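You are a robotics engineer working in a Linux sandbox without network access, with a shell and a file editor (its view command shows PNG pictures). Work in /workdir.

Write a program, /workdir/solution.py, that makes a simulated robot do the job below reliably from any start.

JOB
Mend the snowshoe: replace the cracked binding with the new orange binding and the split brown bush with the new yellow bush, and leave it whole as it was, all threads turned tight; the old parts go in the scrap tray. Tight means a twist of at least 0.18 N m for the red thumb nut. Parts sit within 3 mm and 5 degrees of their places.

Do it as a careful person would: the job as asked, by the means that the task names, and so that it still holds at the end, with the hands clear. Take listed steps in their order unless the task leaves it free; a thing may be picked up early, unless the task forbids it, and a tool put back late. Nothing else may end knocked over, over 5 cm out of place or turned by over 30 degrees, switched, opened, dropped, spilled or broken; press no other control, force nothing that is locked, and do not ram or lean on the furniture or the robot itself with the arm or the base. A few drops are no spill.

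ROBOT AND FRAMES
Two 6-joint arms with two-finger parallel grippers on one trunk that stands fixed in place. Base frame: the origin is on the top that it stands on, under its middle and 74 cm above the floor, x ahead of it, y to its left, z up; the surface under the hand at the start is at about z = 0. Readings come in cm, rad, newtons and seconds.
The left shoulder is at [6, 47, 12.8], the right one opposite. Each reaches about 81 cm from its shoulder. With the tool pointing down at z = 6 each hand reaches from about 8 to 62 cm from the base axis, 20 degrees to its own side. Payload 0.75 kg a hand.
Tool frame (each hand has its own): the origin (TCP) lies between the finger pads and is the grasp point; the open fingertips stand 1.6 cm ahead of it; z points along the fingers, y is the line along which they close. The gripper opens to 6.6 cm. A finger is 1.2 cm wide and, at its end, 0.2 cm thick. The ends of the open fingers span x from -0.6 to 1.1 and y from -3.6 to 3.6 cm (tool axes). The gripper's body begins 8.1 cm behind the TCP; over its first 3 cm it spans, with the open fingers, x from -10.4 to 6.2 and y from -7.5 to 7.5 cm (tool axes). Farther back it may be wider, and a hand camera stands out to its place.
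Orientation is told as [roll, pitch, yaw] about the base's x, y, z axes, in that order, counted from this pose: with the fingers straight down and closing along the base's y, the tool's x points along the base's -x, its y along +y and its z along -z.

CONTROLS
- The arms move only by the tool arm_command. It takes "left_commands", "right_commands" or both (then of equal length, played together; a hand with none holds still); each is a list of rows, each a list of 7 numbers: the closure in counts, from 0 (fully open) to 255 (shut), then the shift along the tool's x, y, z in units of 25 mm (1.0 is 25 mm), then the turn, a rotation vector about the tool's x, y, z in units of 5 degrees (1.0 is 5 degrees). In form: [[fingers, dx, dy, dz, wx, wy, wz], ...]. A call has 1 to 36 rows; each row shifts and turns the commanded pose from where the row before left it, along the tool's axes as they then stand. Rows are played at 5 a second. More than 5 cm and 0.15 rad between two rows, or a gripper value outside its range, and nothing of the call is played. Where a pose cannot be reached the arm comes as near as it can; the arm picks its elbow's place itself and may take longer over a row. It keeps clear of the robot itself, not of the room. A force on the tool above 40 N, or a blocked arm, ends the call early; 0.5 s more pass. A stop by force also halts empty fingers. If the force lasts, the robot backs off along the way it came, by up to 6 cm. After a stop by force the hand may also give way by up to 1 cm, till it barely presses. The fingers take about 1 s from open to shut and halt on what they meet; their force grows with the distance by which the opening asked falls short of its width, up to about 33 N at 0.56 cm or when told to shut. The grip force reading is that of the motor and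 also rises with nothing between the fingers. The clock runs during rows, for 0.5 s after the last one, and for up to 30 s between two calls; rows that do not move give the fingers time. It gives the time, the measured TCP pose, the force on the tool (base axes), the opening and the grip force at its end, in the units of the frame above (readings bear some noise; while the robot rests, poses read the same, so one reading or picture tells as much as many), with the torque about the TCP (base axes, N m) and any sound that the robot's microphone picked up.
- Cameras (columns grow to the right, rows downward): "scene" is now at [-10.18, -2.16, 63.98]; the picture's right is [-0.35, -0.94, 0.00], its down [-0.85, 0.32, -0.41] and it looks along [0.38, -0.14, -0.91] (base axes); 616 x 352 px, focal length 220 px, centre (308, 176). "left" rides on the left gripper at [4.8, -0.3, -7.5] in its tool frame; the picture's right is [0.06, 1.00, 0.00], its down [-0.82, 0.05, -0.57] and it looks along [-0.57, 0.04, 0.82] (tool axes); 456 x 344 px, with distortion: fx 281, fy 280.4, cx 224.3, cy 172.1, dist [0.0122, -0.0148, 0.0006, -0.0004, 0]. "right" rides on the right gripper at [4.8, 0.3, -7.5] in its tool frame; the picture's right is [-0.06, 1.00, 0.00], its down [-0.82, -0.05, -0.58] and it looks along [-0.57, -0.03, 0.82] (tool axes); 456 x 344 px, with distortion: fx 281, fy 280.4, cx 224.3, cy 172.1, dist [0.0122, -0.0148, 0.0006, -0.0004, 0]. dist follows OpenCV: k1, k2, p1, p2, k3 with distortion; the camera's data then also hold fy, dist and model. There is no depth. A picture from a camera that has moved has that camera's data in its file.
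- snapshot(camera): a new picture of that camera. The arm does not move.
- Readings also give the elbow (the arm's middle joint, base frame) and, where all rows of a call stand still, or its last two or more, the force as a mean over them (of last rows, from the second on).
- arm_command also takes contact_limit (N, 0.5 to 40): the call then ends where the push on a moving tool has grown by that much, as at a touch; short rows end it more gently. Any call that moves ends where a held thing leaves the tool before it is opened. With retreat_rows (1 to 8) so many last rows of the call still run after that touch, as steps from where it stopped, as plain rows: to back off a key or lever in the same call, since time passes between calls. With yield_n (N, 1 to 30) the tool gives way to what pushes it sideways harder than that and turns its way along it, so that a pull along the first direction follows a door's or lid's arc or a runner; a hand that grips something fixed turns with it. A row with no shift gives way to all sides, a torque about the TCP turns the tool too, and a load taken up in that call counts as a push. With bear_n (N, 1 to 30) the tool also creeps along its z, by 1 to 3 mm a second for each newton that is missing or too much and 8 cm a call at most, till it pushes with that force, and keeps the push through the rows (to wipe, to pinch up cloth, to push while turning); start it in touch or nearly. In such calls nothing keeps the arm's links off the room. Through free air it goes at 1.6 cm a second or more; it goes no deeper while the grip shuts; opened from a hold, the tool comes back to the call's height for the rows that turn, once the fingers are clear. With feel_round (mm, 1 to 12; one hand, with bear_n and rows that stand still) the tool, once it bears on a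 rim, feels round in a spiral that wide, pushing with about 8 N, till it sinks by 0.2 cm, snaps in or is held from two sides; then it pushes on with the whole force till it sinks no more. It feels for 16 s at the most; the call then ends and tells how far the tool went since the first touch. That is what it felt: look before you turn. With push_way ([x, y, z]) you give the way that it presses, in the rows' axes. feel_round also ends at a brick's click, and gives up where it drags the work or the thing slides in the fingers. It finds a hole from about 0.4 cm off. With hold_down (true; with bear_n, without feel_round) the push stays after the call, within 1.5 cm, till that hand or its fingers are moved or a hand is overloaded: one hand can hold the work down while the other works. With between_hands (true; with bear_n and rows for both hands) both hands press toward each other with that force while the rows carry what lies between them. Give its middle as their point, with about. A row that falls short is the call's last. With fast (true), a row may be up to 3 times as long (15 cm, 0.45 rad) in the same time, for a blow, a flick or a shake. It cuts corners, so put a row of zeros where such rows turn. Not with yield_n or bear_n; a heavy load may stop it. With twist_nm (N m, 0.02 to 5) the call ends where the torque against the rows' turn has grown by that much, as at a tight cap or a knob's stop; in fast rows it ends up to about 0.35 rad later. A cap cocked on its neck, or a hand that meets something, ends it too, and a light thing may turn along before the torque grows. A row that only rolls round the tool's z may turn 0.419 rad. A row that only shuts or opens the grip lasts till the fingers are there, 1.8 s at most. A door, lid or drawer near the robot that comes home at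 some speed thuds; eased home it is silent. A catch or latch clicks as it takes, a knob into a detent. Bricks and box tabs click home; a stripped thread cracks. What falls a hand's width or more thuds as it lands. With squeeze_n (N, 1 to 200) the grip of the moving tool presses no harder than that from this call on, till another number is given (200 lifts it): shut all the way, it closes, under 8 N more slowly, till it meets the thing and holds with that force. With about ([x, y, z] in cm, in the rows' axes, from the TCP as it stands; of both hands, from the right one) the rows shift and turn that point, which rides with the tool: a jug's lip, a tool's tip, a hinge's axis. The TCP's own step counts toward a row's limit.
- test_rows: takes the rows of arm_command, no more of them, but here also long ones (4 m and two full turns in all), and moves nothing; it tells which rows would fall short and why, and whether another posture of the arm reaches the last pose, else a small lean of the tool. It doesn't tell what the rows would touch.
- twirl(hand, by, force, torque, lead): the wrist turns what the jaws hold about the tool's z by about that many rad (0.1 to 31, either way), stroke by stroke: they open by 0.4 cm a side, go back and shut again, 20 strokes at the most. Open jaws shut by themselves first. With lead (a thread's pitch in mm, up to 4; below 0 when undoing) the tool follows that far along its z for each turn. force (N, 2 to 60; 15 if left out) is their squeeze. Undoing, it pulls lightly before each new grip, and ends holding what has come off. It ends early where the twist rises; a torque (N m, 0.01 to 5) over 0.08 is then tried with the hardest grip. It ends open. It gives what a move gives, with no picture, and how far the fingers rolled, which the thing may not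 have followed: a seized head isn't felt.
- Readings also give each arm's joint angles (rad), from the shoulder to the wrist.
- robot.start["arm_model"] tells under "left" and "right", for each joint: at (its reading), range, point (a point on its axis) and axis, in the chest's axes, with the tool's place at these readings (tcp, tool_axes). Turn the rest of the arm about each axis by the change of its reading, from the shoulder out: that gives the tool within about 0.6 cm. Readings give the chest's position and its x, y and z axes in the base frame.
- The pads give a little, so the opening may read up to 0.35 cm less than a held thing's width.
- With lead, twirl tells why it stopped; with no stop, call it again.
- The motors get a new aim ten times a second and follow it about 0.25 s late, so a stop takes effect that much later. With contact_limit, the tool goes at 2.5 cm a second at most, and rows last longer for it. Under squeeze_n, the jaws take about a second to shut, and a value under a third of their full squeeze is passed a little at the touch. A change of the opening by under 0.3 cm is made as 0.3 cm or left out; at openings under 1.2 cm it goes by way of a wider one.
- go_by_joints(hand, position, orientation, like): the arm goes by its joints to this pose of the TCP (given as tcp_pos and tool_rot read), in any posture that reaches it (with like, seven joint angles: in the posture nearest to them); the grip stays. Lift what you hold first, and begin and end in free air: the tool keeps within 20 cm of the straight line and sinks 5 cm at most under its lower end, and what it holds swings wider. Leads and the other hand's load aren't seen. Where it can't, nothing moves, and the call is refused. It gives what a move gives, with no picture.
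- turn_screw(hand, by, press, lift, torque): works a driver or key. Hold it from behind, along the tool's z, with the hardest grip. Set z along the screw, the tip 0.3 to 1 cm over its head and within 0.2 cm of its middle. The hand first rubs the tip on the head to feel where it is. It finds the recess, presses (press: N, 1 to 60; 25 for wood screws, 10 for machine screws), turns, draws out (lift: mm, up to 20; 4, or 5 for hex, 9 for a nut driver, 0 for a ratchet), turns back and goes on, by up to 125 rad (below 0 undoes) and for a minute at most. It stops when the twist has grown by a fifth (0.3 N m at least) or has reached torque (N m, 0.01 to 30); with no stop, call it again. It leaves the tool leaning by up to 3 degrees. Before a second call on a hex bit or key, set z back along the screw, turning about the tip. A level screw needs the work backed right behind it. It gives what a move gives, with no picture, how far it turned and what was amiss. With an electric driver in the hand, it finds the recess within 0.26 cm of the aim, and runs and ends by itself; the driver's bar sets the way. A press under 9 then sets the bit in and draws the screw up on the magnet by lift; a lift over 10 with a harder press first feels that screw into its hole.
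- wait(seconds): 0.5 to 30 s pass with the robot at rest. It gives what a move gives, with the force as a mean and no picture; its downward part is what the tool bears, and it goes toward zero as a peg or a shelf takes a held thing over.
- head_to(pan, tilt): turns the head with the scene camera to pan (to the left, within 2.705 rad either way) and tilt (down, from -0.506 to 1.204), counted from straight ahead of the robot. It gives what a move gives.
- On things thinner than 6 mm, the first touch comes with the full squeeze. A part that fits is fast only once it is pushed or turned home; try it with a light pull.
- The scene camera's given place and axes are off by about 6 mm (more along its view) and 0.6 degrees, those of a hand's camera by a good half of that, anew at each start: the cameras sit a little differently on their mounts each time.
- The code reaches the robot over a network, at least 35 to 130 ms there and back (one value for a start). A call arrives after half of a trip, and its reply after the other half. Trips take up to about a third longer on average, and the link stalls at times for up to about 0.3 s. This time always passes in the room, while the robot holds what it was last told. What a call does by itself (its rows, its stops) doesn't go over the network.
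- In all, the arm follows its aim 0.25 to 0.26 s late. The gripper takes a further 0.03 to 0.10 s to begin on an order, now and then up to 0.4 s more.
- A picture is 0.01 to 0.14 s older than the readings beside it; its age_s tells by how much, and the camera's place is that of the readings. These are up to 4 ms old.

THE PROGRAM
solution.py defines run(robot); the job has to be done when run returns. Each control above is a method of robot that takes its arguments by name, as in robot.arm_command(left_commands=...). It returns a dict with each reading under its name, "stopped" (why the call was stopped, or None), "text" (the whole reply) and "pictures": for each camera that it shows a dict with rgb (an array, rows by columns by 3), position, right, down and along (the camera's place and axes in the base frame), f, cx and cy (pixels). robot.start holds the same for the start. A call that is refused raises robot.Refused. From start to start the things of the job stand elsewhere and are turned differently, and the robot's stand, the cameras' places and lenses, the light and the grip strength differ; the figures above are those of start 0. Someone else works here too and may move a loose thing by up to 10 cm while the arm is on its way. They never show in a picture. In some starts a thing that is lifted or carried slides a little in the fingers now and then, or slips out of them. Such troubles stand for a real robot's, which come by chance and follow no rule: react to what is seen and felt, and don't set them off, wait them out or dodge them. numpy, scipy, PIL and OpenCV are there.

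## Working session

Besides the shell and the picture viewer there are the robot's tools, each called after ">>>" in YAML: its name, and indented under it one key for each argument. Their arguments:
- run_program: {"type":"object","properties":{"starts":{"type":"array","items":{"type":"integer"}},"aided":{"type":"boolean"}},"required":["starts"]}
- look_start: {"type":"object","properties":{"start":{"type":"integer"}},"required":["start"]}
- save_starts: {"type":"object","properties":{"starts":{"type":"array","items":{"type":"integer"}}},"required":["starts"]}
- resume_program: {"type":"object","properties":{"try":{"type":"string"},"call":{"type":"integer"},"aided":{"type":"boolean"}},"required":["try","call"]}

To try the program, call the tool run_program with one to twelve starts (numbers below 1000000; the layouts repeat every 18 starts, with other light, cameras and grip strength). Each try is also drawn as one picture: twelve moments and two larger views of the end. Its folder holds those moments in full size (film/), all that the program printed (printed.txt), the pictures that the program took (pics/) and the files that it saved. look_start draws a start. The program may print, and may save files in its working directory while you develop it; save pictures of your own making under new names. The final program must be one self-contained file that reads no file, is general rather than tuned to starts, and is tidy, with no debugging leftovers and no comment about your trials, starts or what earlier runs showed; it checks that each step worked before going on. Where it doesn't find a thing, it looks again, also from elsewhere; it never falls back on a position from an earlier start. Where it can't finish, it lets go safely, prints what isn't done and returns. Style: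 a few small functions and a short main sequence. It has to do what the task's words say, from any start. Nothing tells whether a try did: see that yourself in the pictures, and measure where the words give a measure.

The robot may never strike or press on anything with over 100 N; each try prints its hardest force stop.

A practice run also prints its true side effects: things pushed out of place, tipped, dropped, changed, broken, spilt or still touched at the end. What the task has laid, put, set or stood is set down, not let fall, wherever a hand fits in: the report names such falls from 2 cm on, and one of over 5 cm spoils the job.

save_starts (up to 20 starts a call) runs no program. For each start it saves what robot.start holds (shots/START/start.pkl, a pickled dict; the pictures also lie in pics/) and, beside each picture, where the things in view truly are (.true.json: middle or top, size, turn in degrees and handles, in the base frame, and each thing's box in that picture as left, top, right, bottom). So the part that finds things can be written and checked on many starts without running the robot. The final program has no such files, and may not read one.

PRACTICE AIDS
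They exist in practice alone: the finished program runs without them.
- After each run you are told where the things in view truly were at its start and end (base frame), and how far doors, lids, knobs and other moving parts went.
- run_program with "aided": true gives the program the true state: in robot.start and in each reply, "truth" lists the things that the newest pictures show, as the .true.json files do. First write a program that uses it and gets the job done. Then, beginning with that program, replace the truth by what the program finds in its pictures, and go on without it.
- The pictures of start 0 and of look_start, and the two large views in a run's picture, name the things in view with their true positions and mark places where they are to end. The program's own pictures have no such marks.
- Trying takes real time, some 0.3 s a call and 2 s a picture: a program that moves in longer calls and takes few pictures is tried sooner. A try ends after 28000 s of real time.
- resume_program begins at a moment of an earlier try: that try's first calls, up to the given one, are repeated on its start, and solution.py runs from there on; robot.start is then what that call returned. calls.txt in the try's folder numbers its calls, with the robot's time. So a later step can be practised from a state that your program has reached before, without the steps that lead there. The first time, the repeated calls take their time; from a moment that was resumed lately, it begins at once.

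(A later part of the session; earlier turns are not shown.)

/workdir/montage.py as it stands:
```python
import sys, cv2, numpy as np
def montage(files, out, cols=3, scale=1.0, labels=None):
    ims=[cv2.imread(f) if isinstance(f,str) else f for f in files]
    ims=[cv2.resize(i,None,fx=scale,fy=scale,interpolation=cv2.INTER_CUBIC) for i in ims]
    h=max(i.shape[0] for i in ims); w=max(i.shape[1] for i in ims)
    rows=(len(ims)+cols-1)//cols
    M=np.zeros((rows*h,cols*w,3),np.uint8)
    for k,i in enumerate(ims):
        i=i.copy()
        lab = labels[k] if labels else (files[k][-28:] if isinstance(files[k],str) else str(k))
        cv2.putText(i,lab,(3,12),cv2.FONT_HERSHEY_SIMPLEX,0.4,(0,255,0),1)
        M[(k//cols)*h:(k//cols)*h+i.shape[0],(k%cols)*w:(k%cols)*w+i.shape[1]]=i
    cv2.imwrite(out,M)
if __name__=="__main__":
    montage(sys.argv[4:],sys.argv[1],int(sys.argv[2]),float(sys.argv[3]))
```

View /workdir/v/a.png

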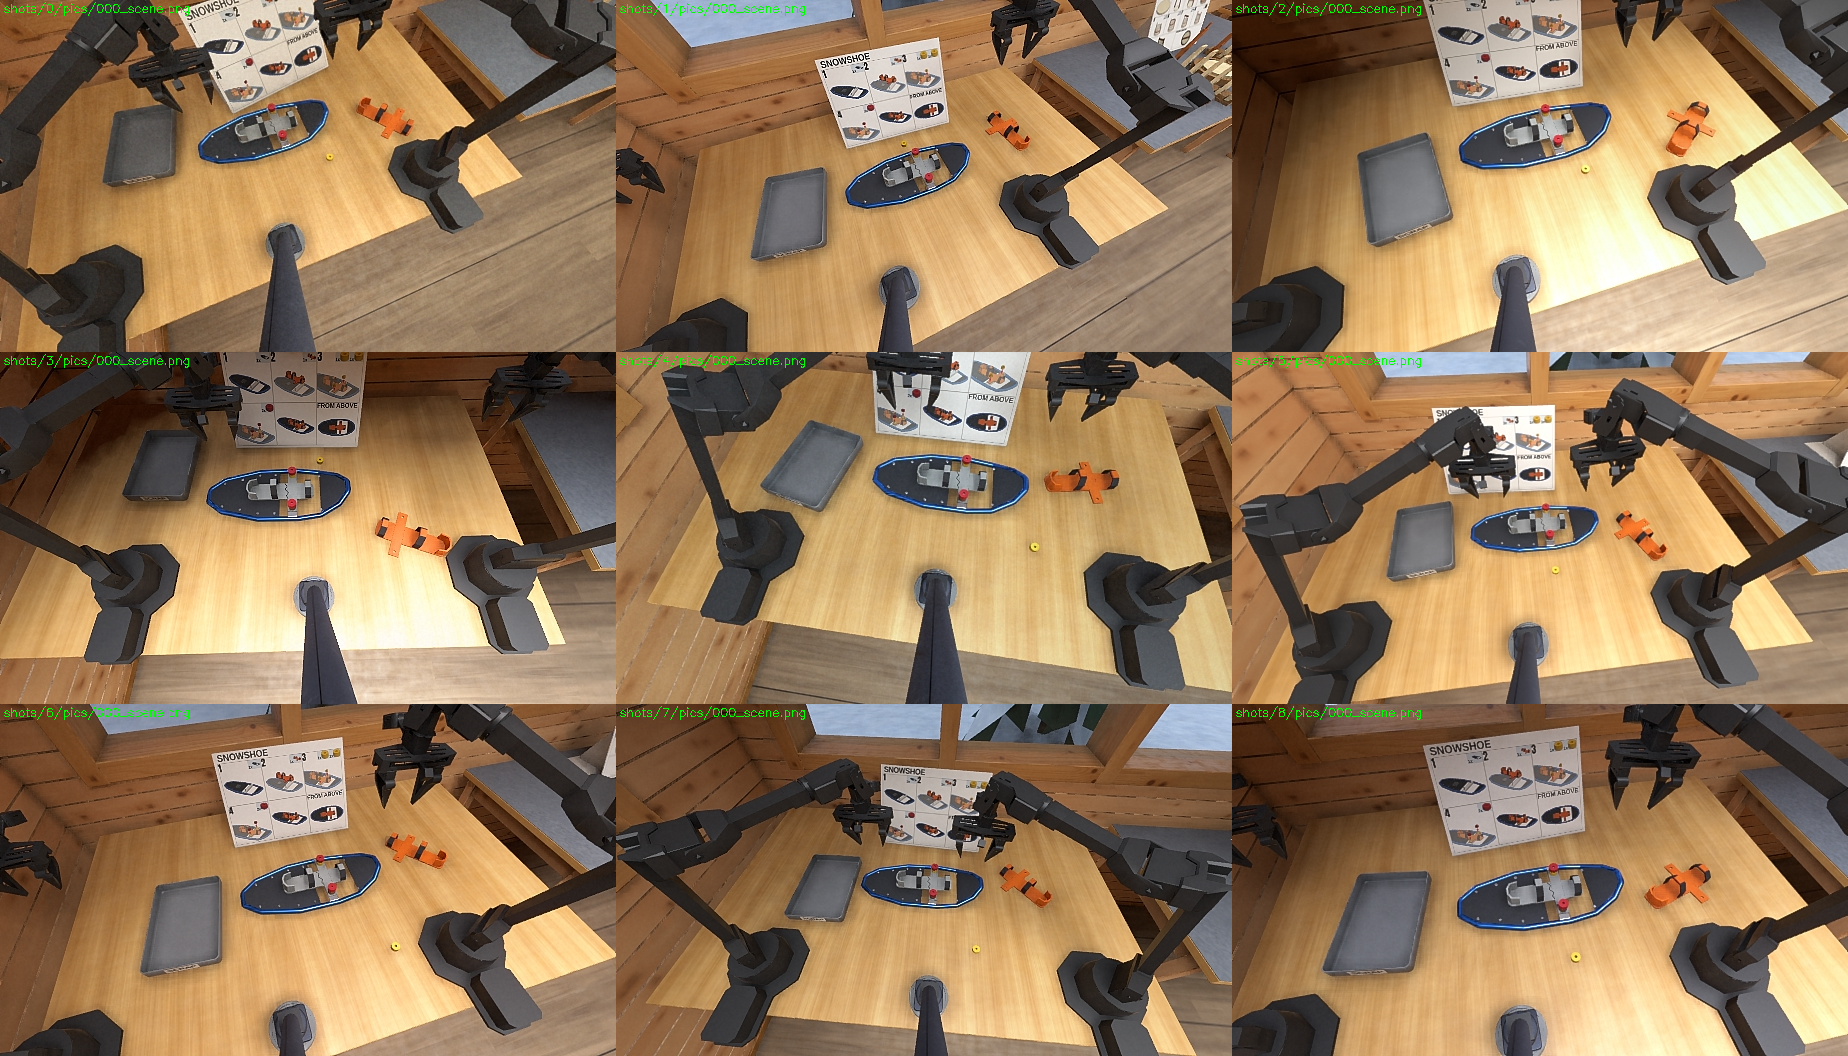

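View /workdir/v/b.png

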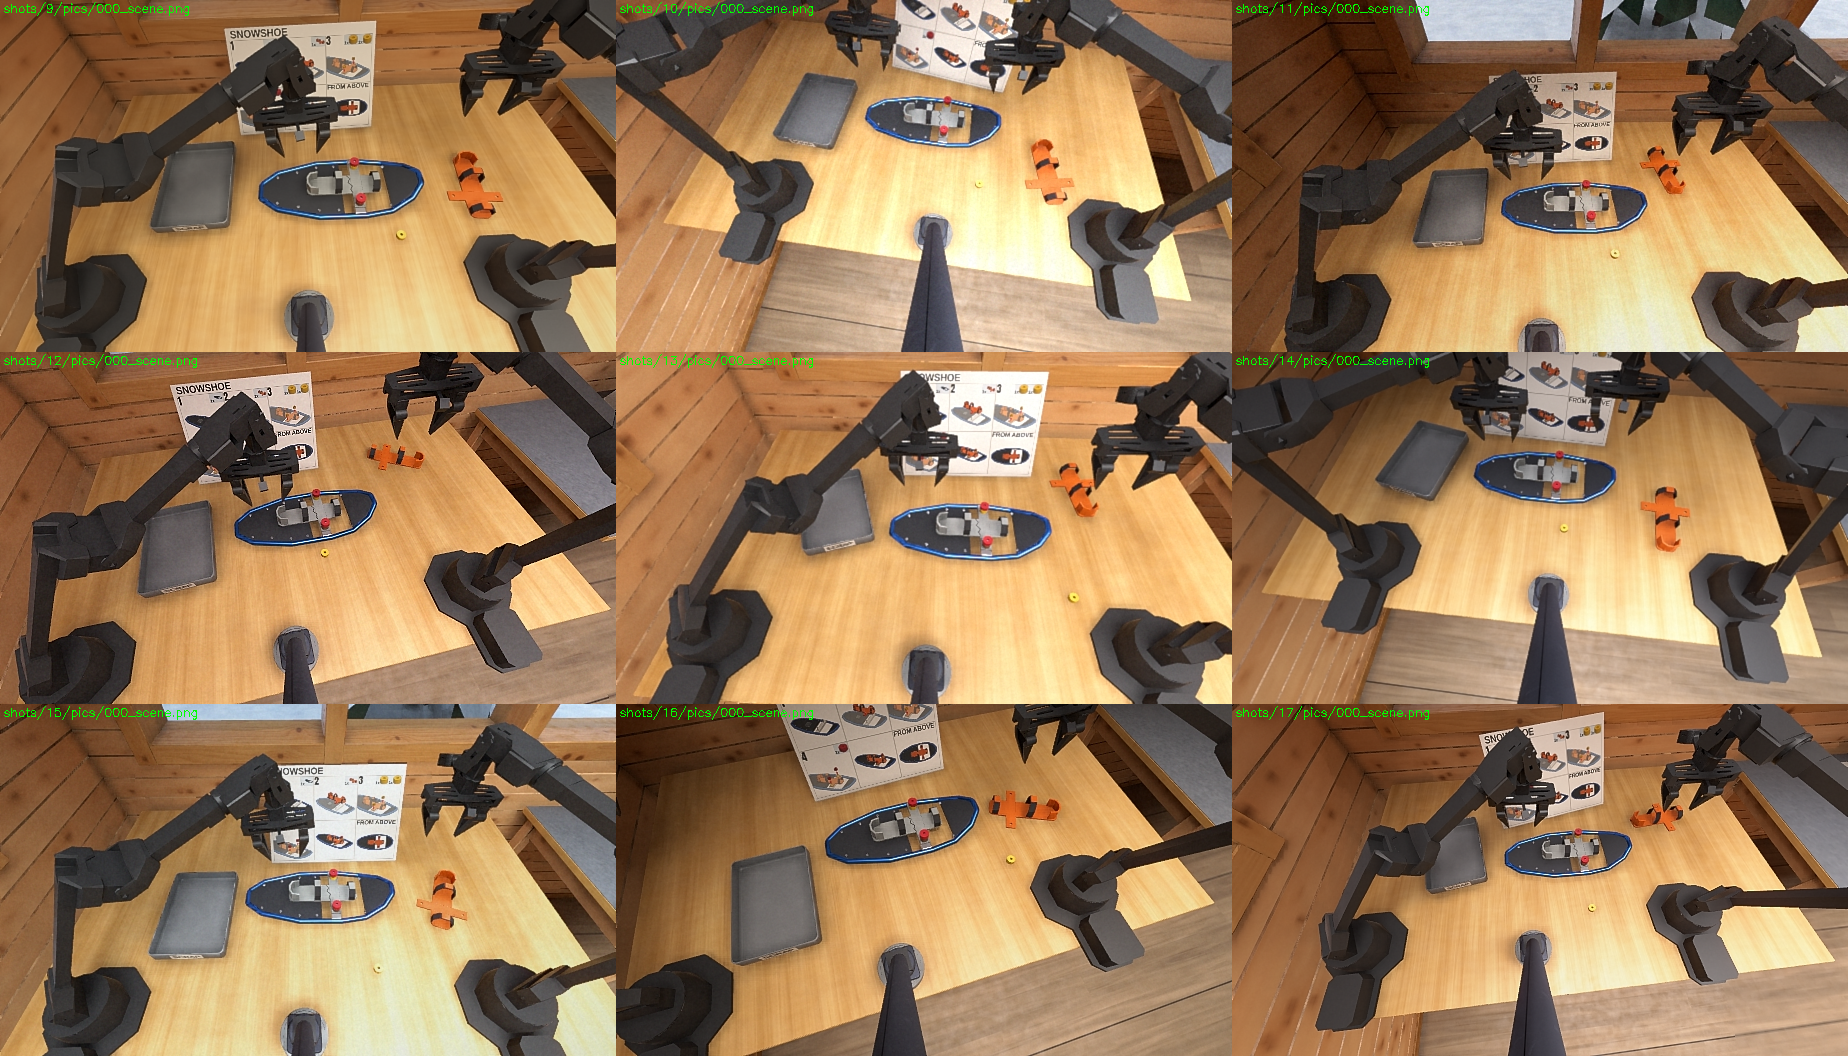

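```bash
cd /workdir; cat > solution.py <<'E'
import numpy as np, os, sys, pickle, time
from scipy.spatial.transform import Rotation as Rot
R0=np.diag([-1.,1,-1])
def rmat(rpy): return Rot.from_euler('xyz',rpy).as_matrix()@R0
def run(robot):
    print(os.getcwd(), sys.version, os.path.exists('/workdir/montage.py'))
    st=robot.start
    cmd={h:[np.array(st[h+'_tcp_pos'],float),rmat(st[h+'_tool_rot'])] for h in ('left','right')}
    def go(h,p,rpy,grip=0):
        p=np.array(p,float); R=rmat(rpy); p0,Ra=cmd[h]
        rv=Rot.from_matrix(Ra.T@R).as_rotvec()
        n=int(max(2,np.ceil(np.linalg.norm(p-p0)/3),np.ceil(np.linalg.norm(rv)/0.12)))
        rows=[];Rc=Ra
        for i in range(n):
            rows.append([grip,*(Rc.T@(p-p0)/n/2.5),*(np.degrees(rv/n)/5)])
            Rc=Rc@Rot.from_rotvec(rv/n).as_matrix()
        rows+= [[grip,0,0,0,0,0,0]]*2
        r=robot.arm_command(**{h+'_commands':[list(map(float,x)) for x in rows]})
        cmd[h]=[p,R]
        print('GO',p,rpy,'->',r[h+'_tcp_pos'],r[h+'_tool_rot'],r['stopped'],list(r.get('pictures',{})))
        return r
    r=go('left',[30,35,25],[0,0,0])
    print(r['text']); print(r.keys())
    r=go('right',[38,-12,22],[0,-0.7,0.2])
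    r=robot.snapshot(camera='right'); print(r['text']); print(r.keys())
    go('right',[44,-12,20],[0,-0.8,0.2])
    go('right',[44,-22,20],[0,-0.8,0.2])
    go('right',[44,-4,20],[0,-0.8,0.2])
    go('right',[44,-12,12],[0,-0.8,0.2])
    go('right',[36,-8,20],[0,0.5,0])
    go('right',[36,-8,14],[0,0.5,0])
    go('right',[31.2,-9.5,12],[0,0,0])
    go('right',[31.2,-9.5,8],[0,0,0])
    go('right',[31.2,-9.5,12],[0,0,0])
    go('right',[42.8,-9.5,12],[0,0,0])
    go('right',[42.8,-9.5,8],[0,0,0])
    go('right',[42.8,-9.5,14],[0,0,0])
    go('right',[20.3,-21.4,14],[0,0,0])
    go('right',[20.3,-21.4,4],[0,0,0])
    go('right',[20.3,-21.4,16],[0,0,0])
    go('right',[27,-45,18],[0,0.5,0])
    go('right',[25,-45,12],[0,0.,0])
    go('right',[28,-45,12],[0,0.,0.6])
    go('right',[28,-45,12],[0,0.,-0.9])
    r=robot.head_to(pan=0,tilt=0.9); print(r['text'])
E
```

```text
(no output)
```

>>> run_program:
  starts: [0]
  aided: true

```text
start 0: the program ran to its end; ended at 44 s after 23 calls; force stops 0; side effects: none; picture: runs/002_start0/film.png
truly, at the start (base frame, cm): orange binding middle [28.1, -45.4, 2.7], turned -144.0 degrees; yellow bush middle [42.8, -9.5, 3.1], turned -90.0 degrees; new yellow bush middle [20.3, -21.4, 0.6], turned -33.0 degrees; red thumb nut middle [42.8, -9.5, 4.4], turned -90.0 degrees; red thumb nut middle [31.2, -9.5, 4.4], turned -90.0 degrees; cracked binding middle [37.0, -6.0, 4.7], turned -90.0 degrees; split brown bush middle [31.2, -9.5, 3.1], turned -90.0 degrees; scrap tray top [46.1, 32.9, 0.4], turned -98.0 degrees; blue snowshoe middle [37.0, -4.9, 2.5], turned -90.0 degrees; scrap tray middle [46.1, 32.9, 1.8], turned -98.0 degrees; snowshoe leaflet middle [63.0, -14.6, 13.3], turned -76.0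 degrees
truly, at the end (base frame, cm): orange binding middle [28.1, -45.4, 2.7], turned -144.0 degrees; yellow bush middle [42.8, -9.5, 3.1], turned -90.0 degrees; new yellow bush middle [20.3, -21.4, 0.6], turned -33.0 degrees; red thumb nut middle [42.8, -9.5, 4.4], turned -90.0 degrees; red thumb nut middle [31.2, -9.5, 4.4], turned -90.0 degrees; cracked binding middle [37.0, -6.0, 4.7], turned -90.0 degrees; split brown bush middle [31.2, -9.5, 3.1], turned -90.0 degrees; scrap tray top [46.1, 32.9, 0.4], turned -98.0 degrees; scrap tray middle [46.1, 32.9, 1.8], turned -98.0 degrees; blue snowshoe middle [37.0, -4.9, 2.5], turned -90.0 degrees
97] None []
taken
dict_keys(['stopped', 'text', 'taken', 'truth', 'pictures'])
GO [ 44. -12.  20.] [0, -0.8, 0.2] -> [43.75, -12.1, 20.18] [-0.007, -0.796, 0.204] None []
GO [ 44. -22.  20.] [0, -0.8, 0.2] -> [44.14, -21.85, 19.22] [-0.019, -0.78, 0.209] None []
GO [44. -4. 20.] [0, -0.8, 0.2] -> [44.07, -4.12, 20.15] [-0.003, -0.801, 0.201] None []
GO [ 44. -12.  12.] [0, -0.8, 0.2] -> [44.1, -11.84, 10.69] [-0.033, -0.778, 0.222] None []
GO [36. -8. 20.] [0, 0.5, 0] -> [36.4, -7.99, 19.99] [0.016, 0.419, 0.012] None []
GO [36. -8. 14.] [0, 0.5, 0] -> [36.46, -8.31, 11.96] [-0.031, 0.469, -0.005] None []
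GO [31.2 -9.5 12. ] [0, 0, 0] -> [32.15, -9.94, 10.14] [-0.019, -0.044, 0.009] None []
GO [31.2 -9.5  8. ] [0, 0, 0] -> [32.32, -9.63, 7.82] [0.014, -0.066, 0.009] None []
GO [31.2 -9.5 12. ] [0, 0, 0] -> [31.95, -9.8, 9.71] [-0.021, -0.045, 0.01] None []
GO [42.8 -9.5 12. ] [0, 0, 0] -> [43.51, -9.82, 12.39] [0.009, -0.065, 0.007] None []
GO [42.8 -9.5  8. ] [0, 0, 0] -> [43.92, -9.6, 8.78] [0.012, -0.066, 0.009] None []
GO [42.8 -9.5 14. ] [0, 0, 0] -> [43.6, -9.91, 12.11] [-0.019, -0.037, 0.005] None []
GO [ 20.3 -21.4  14. ] [0, 0, 0] -> [21.18, -21.62, 12.08] [-0.007, -0.054, 0.009] None []
GO [ 20.3 -21.4   4. ] [0, 0, 0] -> [21.81, -21.42, 3.05] [0.016, -0.068, 0.008] None []
GO [ 20.3 -21.4  16. ] [0, 0, 0] -> [21.09, -21.88, 13.85] [-0.014, -0.056, 0.005] None []
GO [ 27. -45.  18.] [0, 0.5, 0] -> [27.52, -45.19, 16.92] [0.016, 0.431, 0.012] None []
GO [ 25. -45.  12.] [0, 0.0, 0] -> [26.06, -45.16, 10.73] [0.017, -0.052, 0.007] None []
GO [ 28. -45.  12.] [0, 0.0, 0.6] -> [28.72, -45.18, 10.93] [-0.021, -0.056, 0.604] None []
GO [ 28. -45.  12.] [0, 0.0, -0.9] -> [28.93, -45.13, 10.97] [0.06, -0.026, -0.888] None []
time_s: 44.3
left_tcp_pos: [30.22, 34.94, 24.93]
left_tool_rot: [-0.005, 0.005, -0.002]
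left_contact_force: [10.4, -6.8, 4.1]
left_ft_torque: [-0.07, -0.36, 0.02]
left_finger_gap: 6.6
left_finger_force: 0.2
left_joint angles: [0.457, -0.29, 0.0, 1.805, 0.007, 1.628, 0.456]
left_elbow: [3.51, 48.31, 43.29]
right_tcp_pos: [28.93, -45.13, 10.97]
right_tool_rot: [0.06, -0.026, -0.888]
right_contact_force: [-3.1, -0.1, -0.4]
right_ft_torque: [0.04, 0.11, 0.03]
right_finger_gap: 6.6
right_finger_force: 0.0
right_joint angles: [0.072, -0.387, 0.0, 2.367, 0.014, 1.098, 0.951]
right_elbow: [0.21, -47.39, 42.79]
chest position: [-0.0, -0.02, 12.81]
chest axes: [[1.0, 0.0, 0.0], [0.0, 1.0, 0.0], [0.0, 0.0, 1.0]]
head pan, tilt: [-0.002, 0.899]
```

```bash
cd /workdir; ls -R runs/002_start0; cat runs/002_start0/printed.txt | head -50; cat runs/002_start0/calls.txt | cut -c1-200 | head
```

```text
runs/002_start0:
calls.txt
film
film.png
pics
printed.txt
solution.py

runs/002_start0/film:
00_0s.png
01_5s.png
02_5s.png
03_11s.png
04_17s.png
05_24s.png
06_24s.png
07_29s.png
08_35s.png
09_43s.png
10_43s.png
11_44s.png

runs/002_start0/pics:
000_left.json
000_left.png
000_right.json
000_right.png
000_scene.json
000_scene.png
004_right.json
004_right.png
/workdir/runs/002_start0 3.13.15 (main, Aug  5 2026, 12:25:43) [GCC 15.3.0] True
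GO [30. 35. 25.] [0, 0, 0] -> [30.23, 34.93, 24.92] [-0.005, 0.005, -0.002] None []
time_s: 3.0
left_tcp_pos: [30.23, 34.93, 24.92]
left_tool_rot: [-0.005, 0.005, -0.002]
left_contact_force: [10.6, -6.2, 4.7]
left_mean force: [10.87, -6.41, 4.01]
left_ft_torque: [-0.04, -0.36, 0.09]
left_finger_gap: 6.6
left_finger_force: 0.1
left_joint angles: [0.457, -0.288, 0.0, 1.805, 0.007, 1.628, 0.456]
left_elbow: [3.49, 48.21, 43.3]
right_tcp_pos: [31.25, -27.78, 29.06]
right_tool_rot: [-0.003, 0.009, 0.0]
right_contact_force: [3.1, 3.3, 3.8]
right_mean force: [3.12, 3.33, 4.28]
right_ft_torque: [-0.21, 0.14, -0.02]
right_finger_gap: 6.6
right_finger_force: 0.0
right_joint angles: [0.648, -0.115, 0.0, 1.494, 0.003, 1.773, 0.648]
right_elbow: [7.99, -45.5, 43.29]
left joints allow a turn about the tool's z of: [3.491, -2.618]
chest position: [-0.0, -0.02, 12.81]
chest axes: [[1.0, 0.0, 0.0], [0.0, 1.0, 0.0], [0.0, 0.0, 1.0]]
head pan, tilt: [-0.356, 1.148]
dict_keys(['stopped', 'text', 'time_s', 'left_tcp_pos', 'left_tool_rot', 'left_contact_force', 'left_mean force', 'left_ft_torque', 'left_finger_gap', 'left_finger_force', 'left_joint angles', 'left_elbow', 'right_tcp_pos', 'right_tool_rot', 'right_contact_force', 'right_mean force', 'right_ft_torque', 'right_finger_gap', 'right_finger_force', 'right_joint angles', 'right_elbow', "left joints allow a turn about the tool's z of", 'chest position', 'chest axes', 'head pan, tilt', 'truth', 'pictures'])
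GO [ 38. -12.  22.] [0, -0.7, 0.2] -> [38.03, -12.2, 22.68] [0.003, -0.703, 0.197] None []
taken
dict_keys(['stopped', 'text', 'taken', 'truth', 'pictures'])
GO [ 44. -12.  20.] [0, -0.8, 0.2] -> [43.75, -12.1, 20.18] [-0.007, -0.796, 0.204] None []
GO [ 44. -22.  20.] [0, -0.8, 0.2] -> [44.14, -21.85, 19.22] [-0.019, -0.78, 0.209] None []
GO [44. -4. 20.] [0, -0.8, 0.2] -> [44.07, -4.12, 20.15] [-0.003, -0.801, 0.201] None []
GO [ 44. -12.  12.] [0, -0.8, 0.2] -> [44.1, -11.84, 10.69] [-0.033, -0.778, 0.222] None []
GO [36. -8. 20.] [0, 0.5, 0] -> [36.4, -7.99, 19.99] [0.016, 0.419, 0.012] None []
GO [36. -8. 14.] [0, 0.5, 0] -> [36.46, -8.31, 11.96] [-0.031, 0.469, -0.005] None []
GO [31.2 -9.5 12. ] [0, 0, 0] -> [32.15, -9.94, 10.14] [-0.019, -0.044, 0.009] None []
GO [31.2 -9.5  8. ] [0, 0, 0] -> [32.32, -9.63, 7.82] [0.014, -0.066, 0.009] None []
GO [31.2 -9.5 12. ] [0, 0, 0] -> [31.95, -9.8, 9.71] [-0.021, -0.045, 0.01] None []
GO [42.8 -9.5 12. ] [0, 0, 0] -> [43.51, -9.82, 12.39] [0.009, -0.065, 0.007] None []
GO [42.8 -9.5  8. ] [0, 0, 0] -> [43.92, -9.6, 8.78] [0.012, -0.066, 0.009] None []
GO [42.8 -9.5 14. ] [0, 0, 0] -> [43.6, -9.91, 12.11] [-0.019, -0.037, 0.005] None []
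GO [ 20.3 -21.4  14. ] [0, 0, 0] -> [21.18, -21.62, 12.08] [-0.007, -0.054, 0.009] None []
GO [ 20.3 -21.4   4. ] [0, 0, 0] -> [21.81, -21.42, 3.05] [0.016, -0.068, 0.008] None []
GO [ 20.3 -21.4  16. ] [0, 0, 0] -> [21.09, -21.88, 13.85] [-0.014, -0.056, 0.005] None []
GO [ 27. -45.  18.] [0, 0.5, 0] -> [27.52, -45.19, 16.92] [0.016, 0.431, 0.012] None []
GO [ 25. -45.  12.] [0, 0.0, 0] -> [26.06, -45.16, 10.73] [0.017, -0.052, 0.007] None []
GO [ 28. -45.  12.] [0, 0.0, 0.6] -> [28.72, -45.18, 10.93] [-0.021, -0.056, 0.604] None []
GO [ 28. -45.  12.] [0, 0.0, -0.9] -> [28.93, -45.13, 10.97] [0.06, -0.026, -0.888] None []
time_s: 44.3
left_tcp_pos: [30.22, 34.94, 24.93]
1 3.0 s arm_command
2 5.4 s arm_command
3 5.5 s snapshot
4 7.0 s arm_command
5 8.8 s arm_command
6 11.0 s arm_command
7 12.8 s arm_command
8 15.6 s arm_command
9 17.0 s arm_command
10 18.9 s arm_command
```

View /workdir/runs/002_start0/film.png

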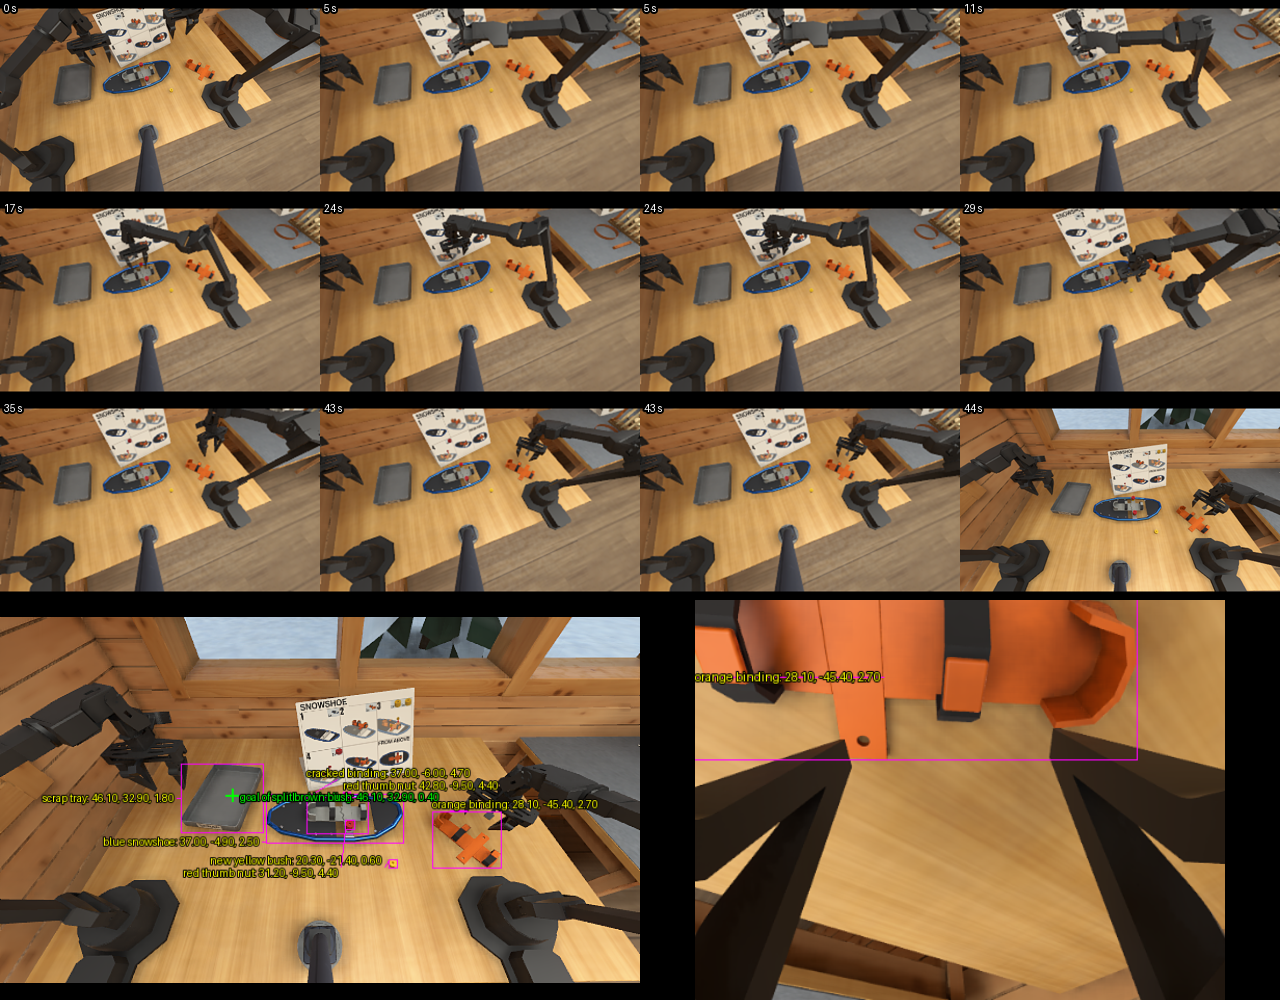

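```bash
cd /workdir; python3 - <<'E'
s=open('solution.py').read()
s=s.replace("        return r\n","        if h=='right': robot.snapshot(camera='right')\n        return r\n")
s=s.replace("    r=robot.snapshot(camera='right'); print(r['text']); print(r.keys())\n","")
s=s.replace("go('right',[44,-12,20],[0,-0.8,0.2])","go('right',[46,-12,20],[0,-0.6,0.2])")
s=s.replace("go('right',[44,-22,20],[0,-0.8,0.2])","go('right',[50,-22,24],[0,-0.5,0.2])")
s=s.replace("go('right',[44,-4,20],[0,-0.8,0.2])","go('right',[48,-8,24],[0,-0.5,0.2])")
s=s.replace("go('right',[44,-12,12],[0,-0.8,0.2])","go('right',[47,-12,14],[0,-0.5,0.2])")
open('solution.py','w').write(s)
E
```

```text
(no output)
```

>>> run_program:
  starts: [0]
  aided: true

```text
start 0: the program ran to its end; ended at 45 s after 42 calls; force stops 0; side effects: none; picture: runs/003_start0/film.png
truly, at the start (base frame, cm): orange binding middle [28.1, -45.4, 2.7], turned -144.0 degrees; yellow bush middle [42.8, -9.5, 3.1], turned -90.0 degrees; new yellow bush middle [20.3, -21.4, 0.6], turned -33.0 degrees; red thumb nut middle [42.8, -9.5, 4.4], turned -90.0 degrees; red thumb nut middle [31.2, -9.5, 4.4], turned -90.0 degrees; cracked binding middle [37.0, -6.0, 4.7], turned -90.0 degrees; split brown bush middle [31.2, -9.5, 3.1], turned -90.0 degrees; scrap tray top [46.1, 32.9, 0.4], turned -98.0 degrees; blue snowshoe middle [37.0, -4.9, 2.5], turned -90.0 degrees; scrap tray middle [46.1, 32.9, 1.8], turned -98.0 degrees; snowshoe leaflet middle [63.0, -14.6, 13.3], turned -76.0 degrees
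truly, at the end (base frame, cm): orange binding middle [28.1, -45.4, 2.7], turned -144.0 degrees; yellow bush middle [42.8, -9.5, 3.1], turned -90.0 degrees; new yellow bush middle [20.3, -21.4, 0.6], turned -33.0 degrees; red thumb nut middle [42.8, -9.5, 4.4], turned -90.0 degrees; red thumb nut middle [31.2, -9.5, 4.4], turned -90.0 degrees; cracked binding middle [37.0, -6.0, 4.7], turned -90.0 degrees; split brown bush middle [31.2, -9.5, 3.1], turned -90.0 degrees; scrap tray top [46.1, 32.9, 0.4], turned -98.0 degrees; scrap tray middle [46.1, 32.9, 1.8], turned -98.0 degrees; blue snowshoe middle [37.0, -4.9, 2.5], turned -90.0 degrees
 [ 38. -12.  22.] [0, -0.7, 0.2] -> [38.07, -12.15, 22.58] [0.005, -0.709, 0.195] None []
GO [ 46. -12.  20.] [0, -0.6, 0.2] -> [45.87, -12.03, 20.2] [0.0, -0.606, 0.201] None []
GO [ 50. -22.  24.] [0, -0.5, 0.2] -> [50.19, -21.77, 22.31] [-0.012, -0.471, 0.207] None []
GO [48. -8. 24.] [0, -0.5, 0.2] -> [48.02, -8.15, 24.13] [0.0, -0.502, 0.202] None []
GO [ 47. -12.  14.] [0, -0.5, 0.2] -> [47.02, -11.8, 12.34] [-0.023, -0.474, 0.215] None []
GO [36. -8. 20.] [0, 0.5, 0] -> [36.6, -8.17, 20.09] [0.017, 0.421, 0.016] None []
GO [36. -8. 14.] [0, 0.5, 0] -> [36.57, -8.45, 11.74] [-0.033, 0.473, -0.005] None []
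GO [31.2 -9.5 12. ] [0, 0, 0] -> [32.26, -10.0, 10.08] [-0.018, -0.04, 0.011] None []
GO [31.2 -9.5  8. ] [0, 0, 0] -> [32.49, -9.75, 7.84] [0.01, -0.065, 0.011] None []
GO [31.2 -9.5 12. ] [0, 0, 0] -> [32.12, -9.94, 9.63] [-0.025, -0.042, 0.012] None []
GO [42.8 -9.5 12. ] [0, 0, 0] -> [43.67, -9.85, 12.32] [0.007, -0.063, 0.009] None []
GO [42.8 -9.5  8. ] [0, 0, 0] -> [44.09, -9.63, 8.74] [0.009, -0.065, 0.011] None []
GO [42.8 -9.5 14. ] [0, 0, 0] -> [43.77, -9.93, 12.13] [-0.021, -0.037, 0.005] None []
GO [ 20.3 -21.4  14. ] [0, 0, 0] -> [21.36, -21.82, 12.0] [-0.01, -0.053, 0.009] None []
GO [ 20.3 -21.4   4. ] [0, 0, 0] -> [21.96, -21.5, 2.98] [0.015, -0.068, 0.012] None []
GO [ 20.3 -21.4  16. ] [0, 0, 0] -> [21.27, -21.98, 13.82] [-0.016, -0.054, 0.007] None []
GO [ 27. -45.  18.] [0, 0.5, 0] -> [27.76, -45.34, 16.84] [0.023, 0.433, 0.017] None []
GO [ 25. -45.  12.] [0, 0.0, 0] -> [26.29, -45.3, 10.57] [0.021, -0.047, 0.005] None []
GO [ 28. -45.  12.] [0, 0.0, 0.6] -> [28.96, -45.29, 10.88] [-0.017, -0.056, 0.606] None []
GO [ 28. -45.  12.] [0, 0.0, -0.9] -> [29.16, -45.24, 10.92] [0.059, -0.025, -0.886] None []
time_s: 45.2
left_tcp_pos: [30.26, 34.92, 24.93]
left_tool_rot: [-0.009, 0.01, -0.002]
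left_contact_force: [10.1, -6.3, 3.4]
left_ft_torque: [-0.07, -0.34, 0.07]
left_finger_gap: 6.6
left_finger_force: 0.1
left_joint angles: [0.454, -0.286, 0.0, 1.801, 0.012, 1.632, 0.45]
left_elbow: [3.49, 48.21, 43.3]
right_tcp_pos: [29.16, -45.24, 10.92]
right_tool_rot: [0.059, -0.025, -0.886]
right_contact_force: [-3.3, -0.6, -0.7]
right_ft_torque: [0.01, 0.12, 0.03]
right_finger_gap: 6.6
right_finger_force: 0.0
right_joint angles: [0.063, -0.377, 0.0, 2.361, 0.017, 1.096, 0.941]
right_elbow: [0.51, -47.31, 42.9]
chest position: [-0.0, -0.02, 12.81]
chest axes: [[1.0, 0.0, 0.0], [0.0, 1.0, 0.0], [0.0, 0.0, 1.0]]
head pan, tilt: [0.0, 0.901]
```

```bash
cd /workdir; ls runs/003_start0/pics | grep png; python3 - <<'E'
import cv2,glob
from montage import montage
fs=sorted(glob.glob('runs/003_start0/pics/*_right.png'))[1:]
ims=[cv2.rotate(cv2.imread(f),cv2.ROTATE_180) for f in fs]
montage(ims[1:5],'v/a.png',2,2,fs[1:5])
montage(ims[5:14],'v/b.png',3,1.4,fs[5:14])
montage(ims[14:],'v/c.png',3,1.4,fs[14:])
E
```

```text
000_left.png
000_right.png
000_scene.png
004_right.png
006_right.png
008_right.png
011_right.png
013_right.png
015_right.png
018_right.png
020_right.png
022_right.png
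024_right.png
027_right.png
029_right.png
031_right.png
034_right.png
036_right.png
038_right.png
041_right.png
043_right.png
045_right.png
048_right.png
```

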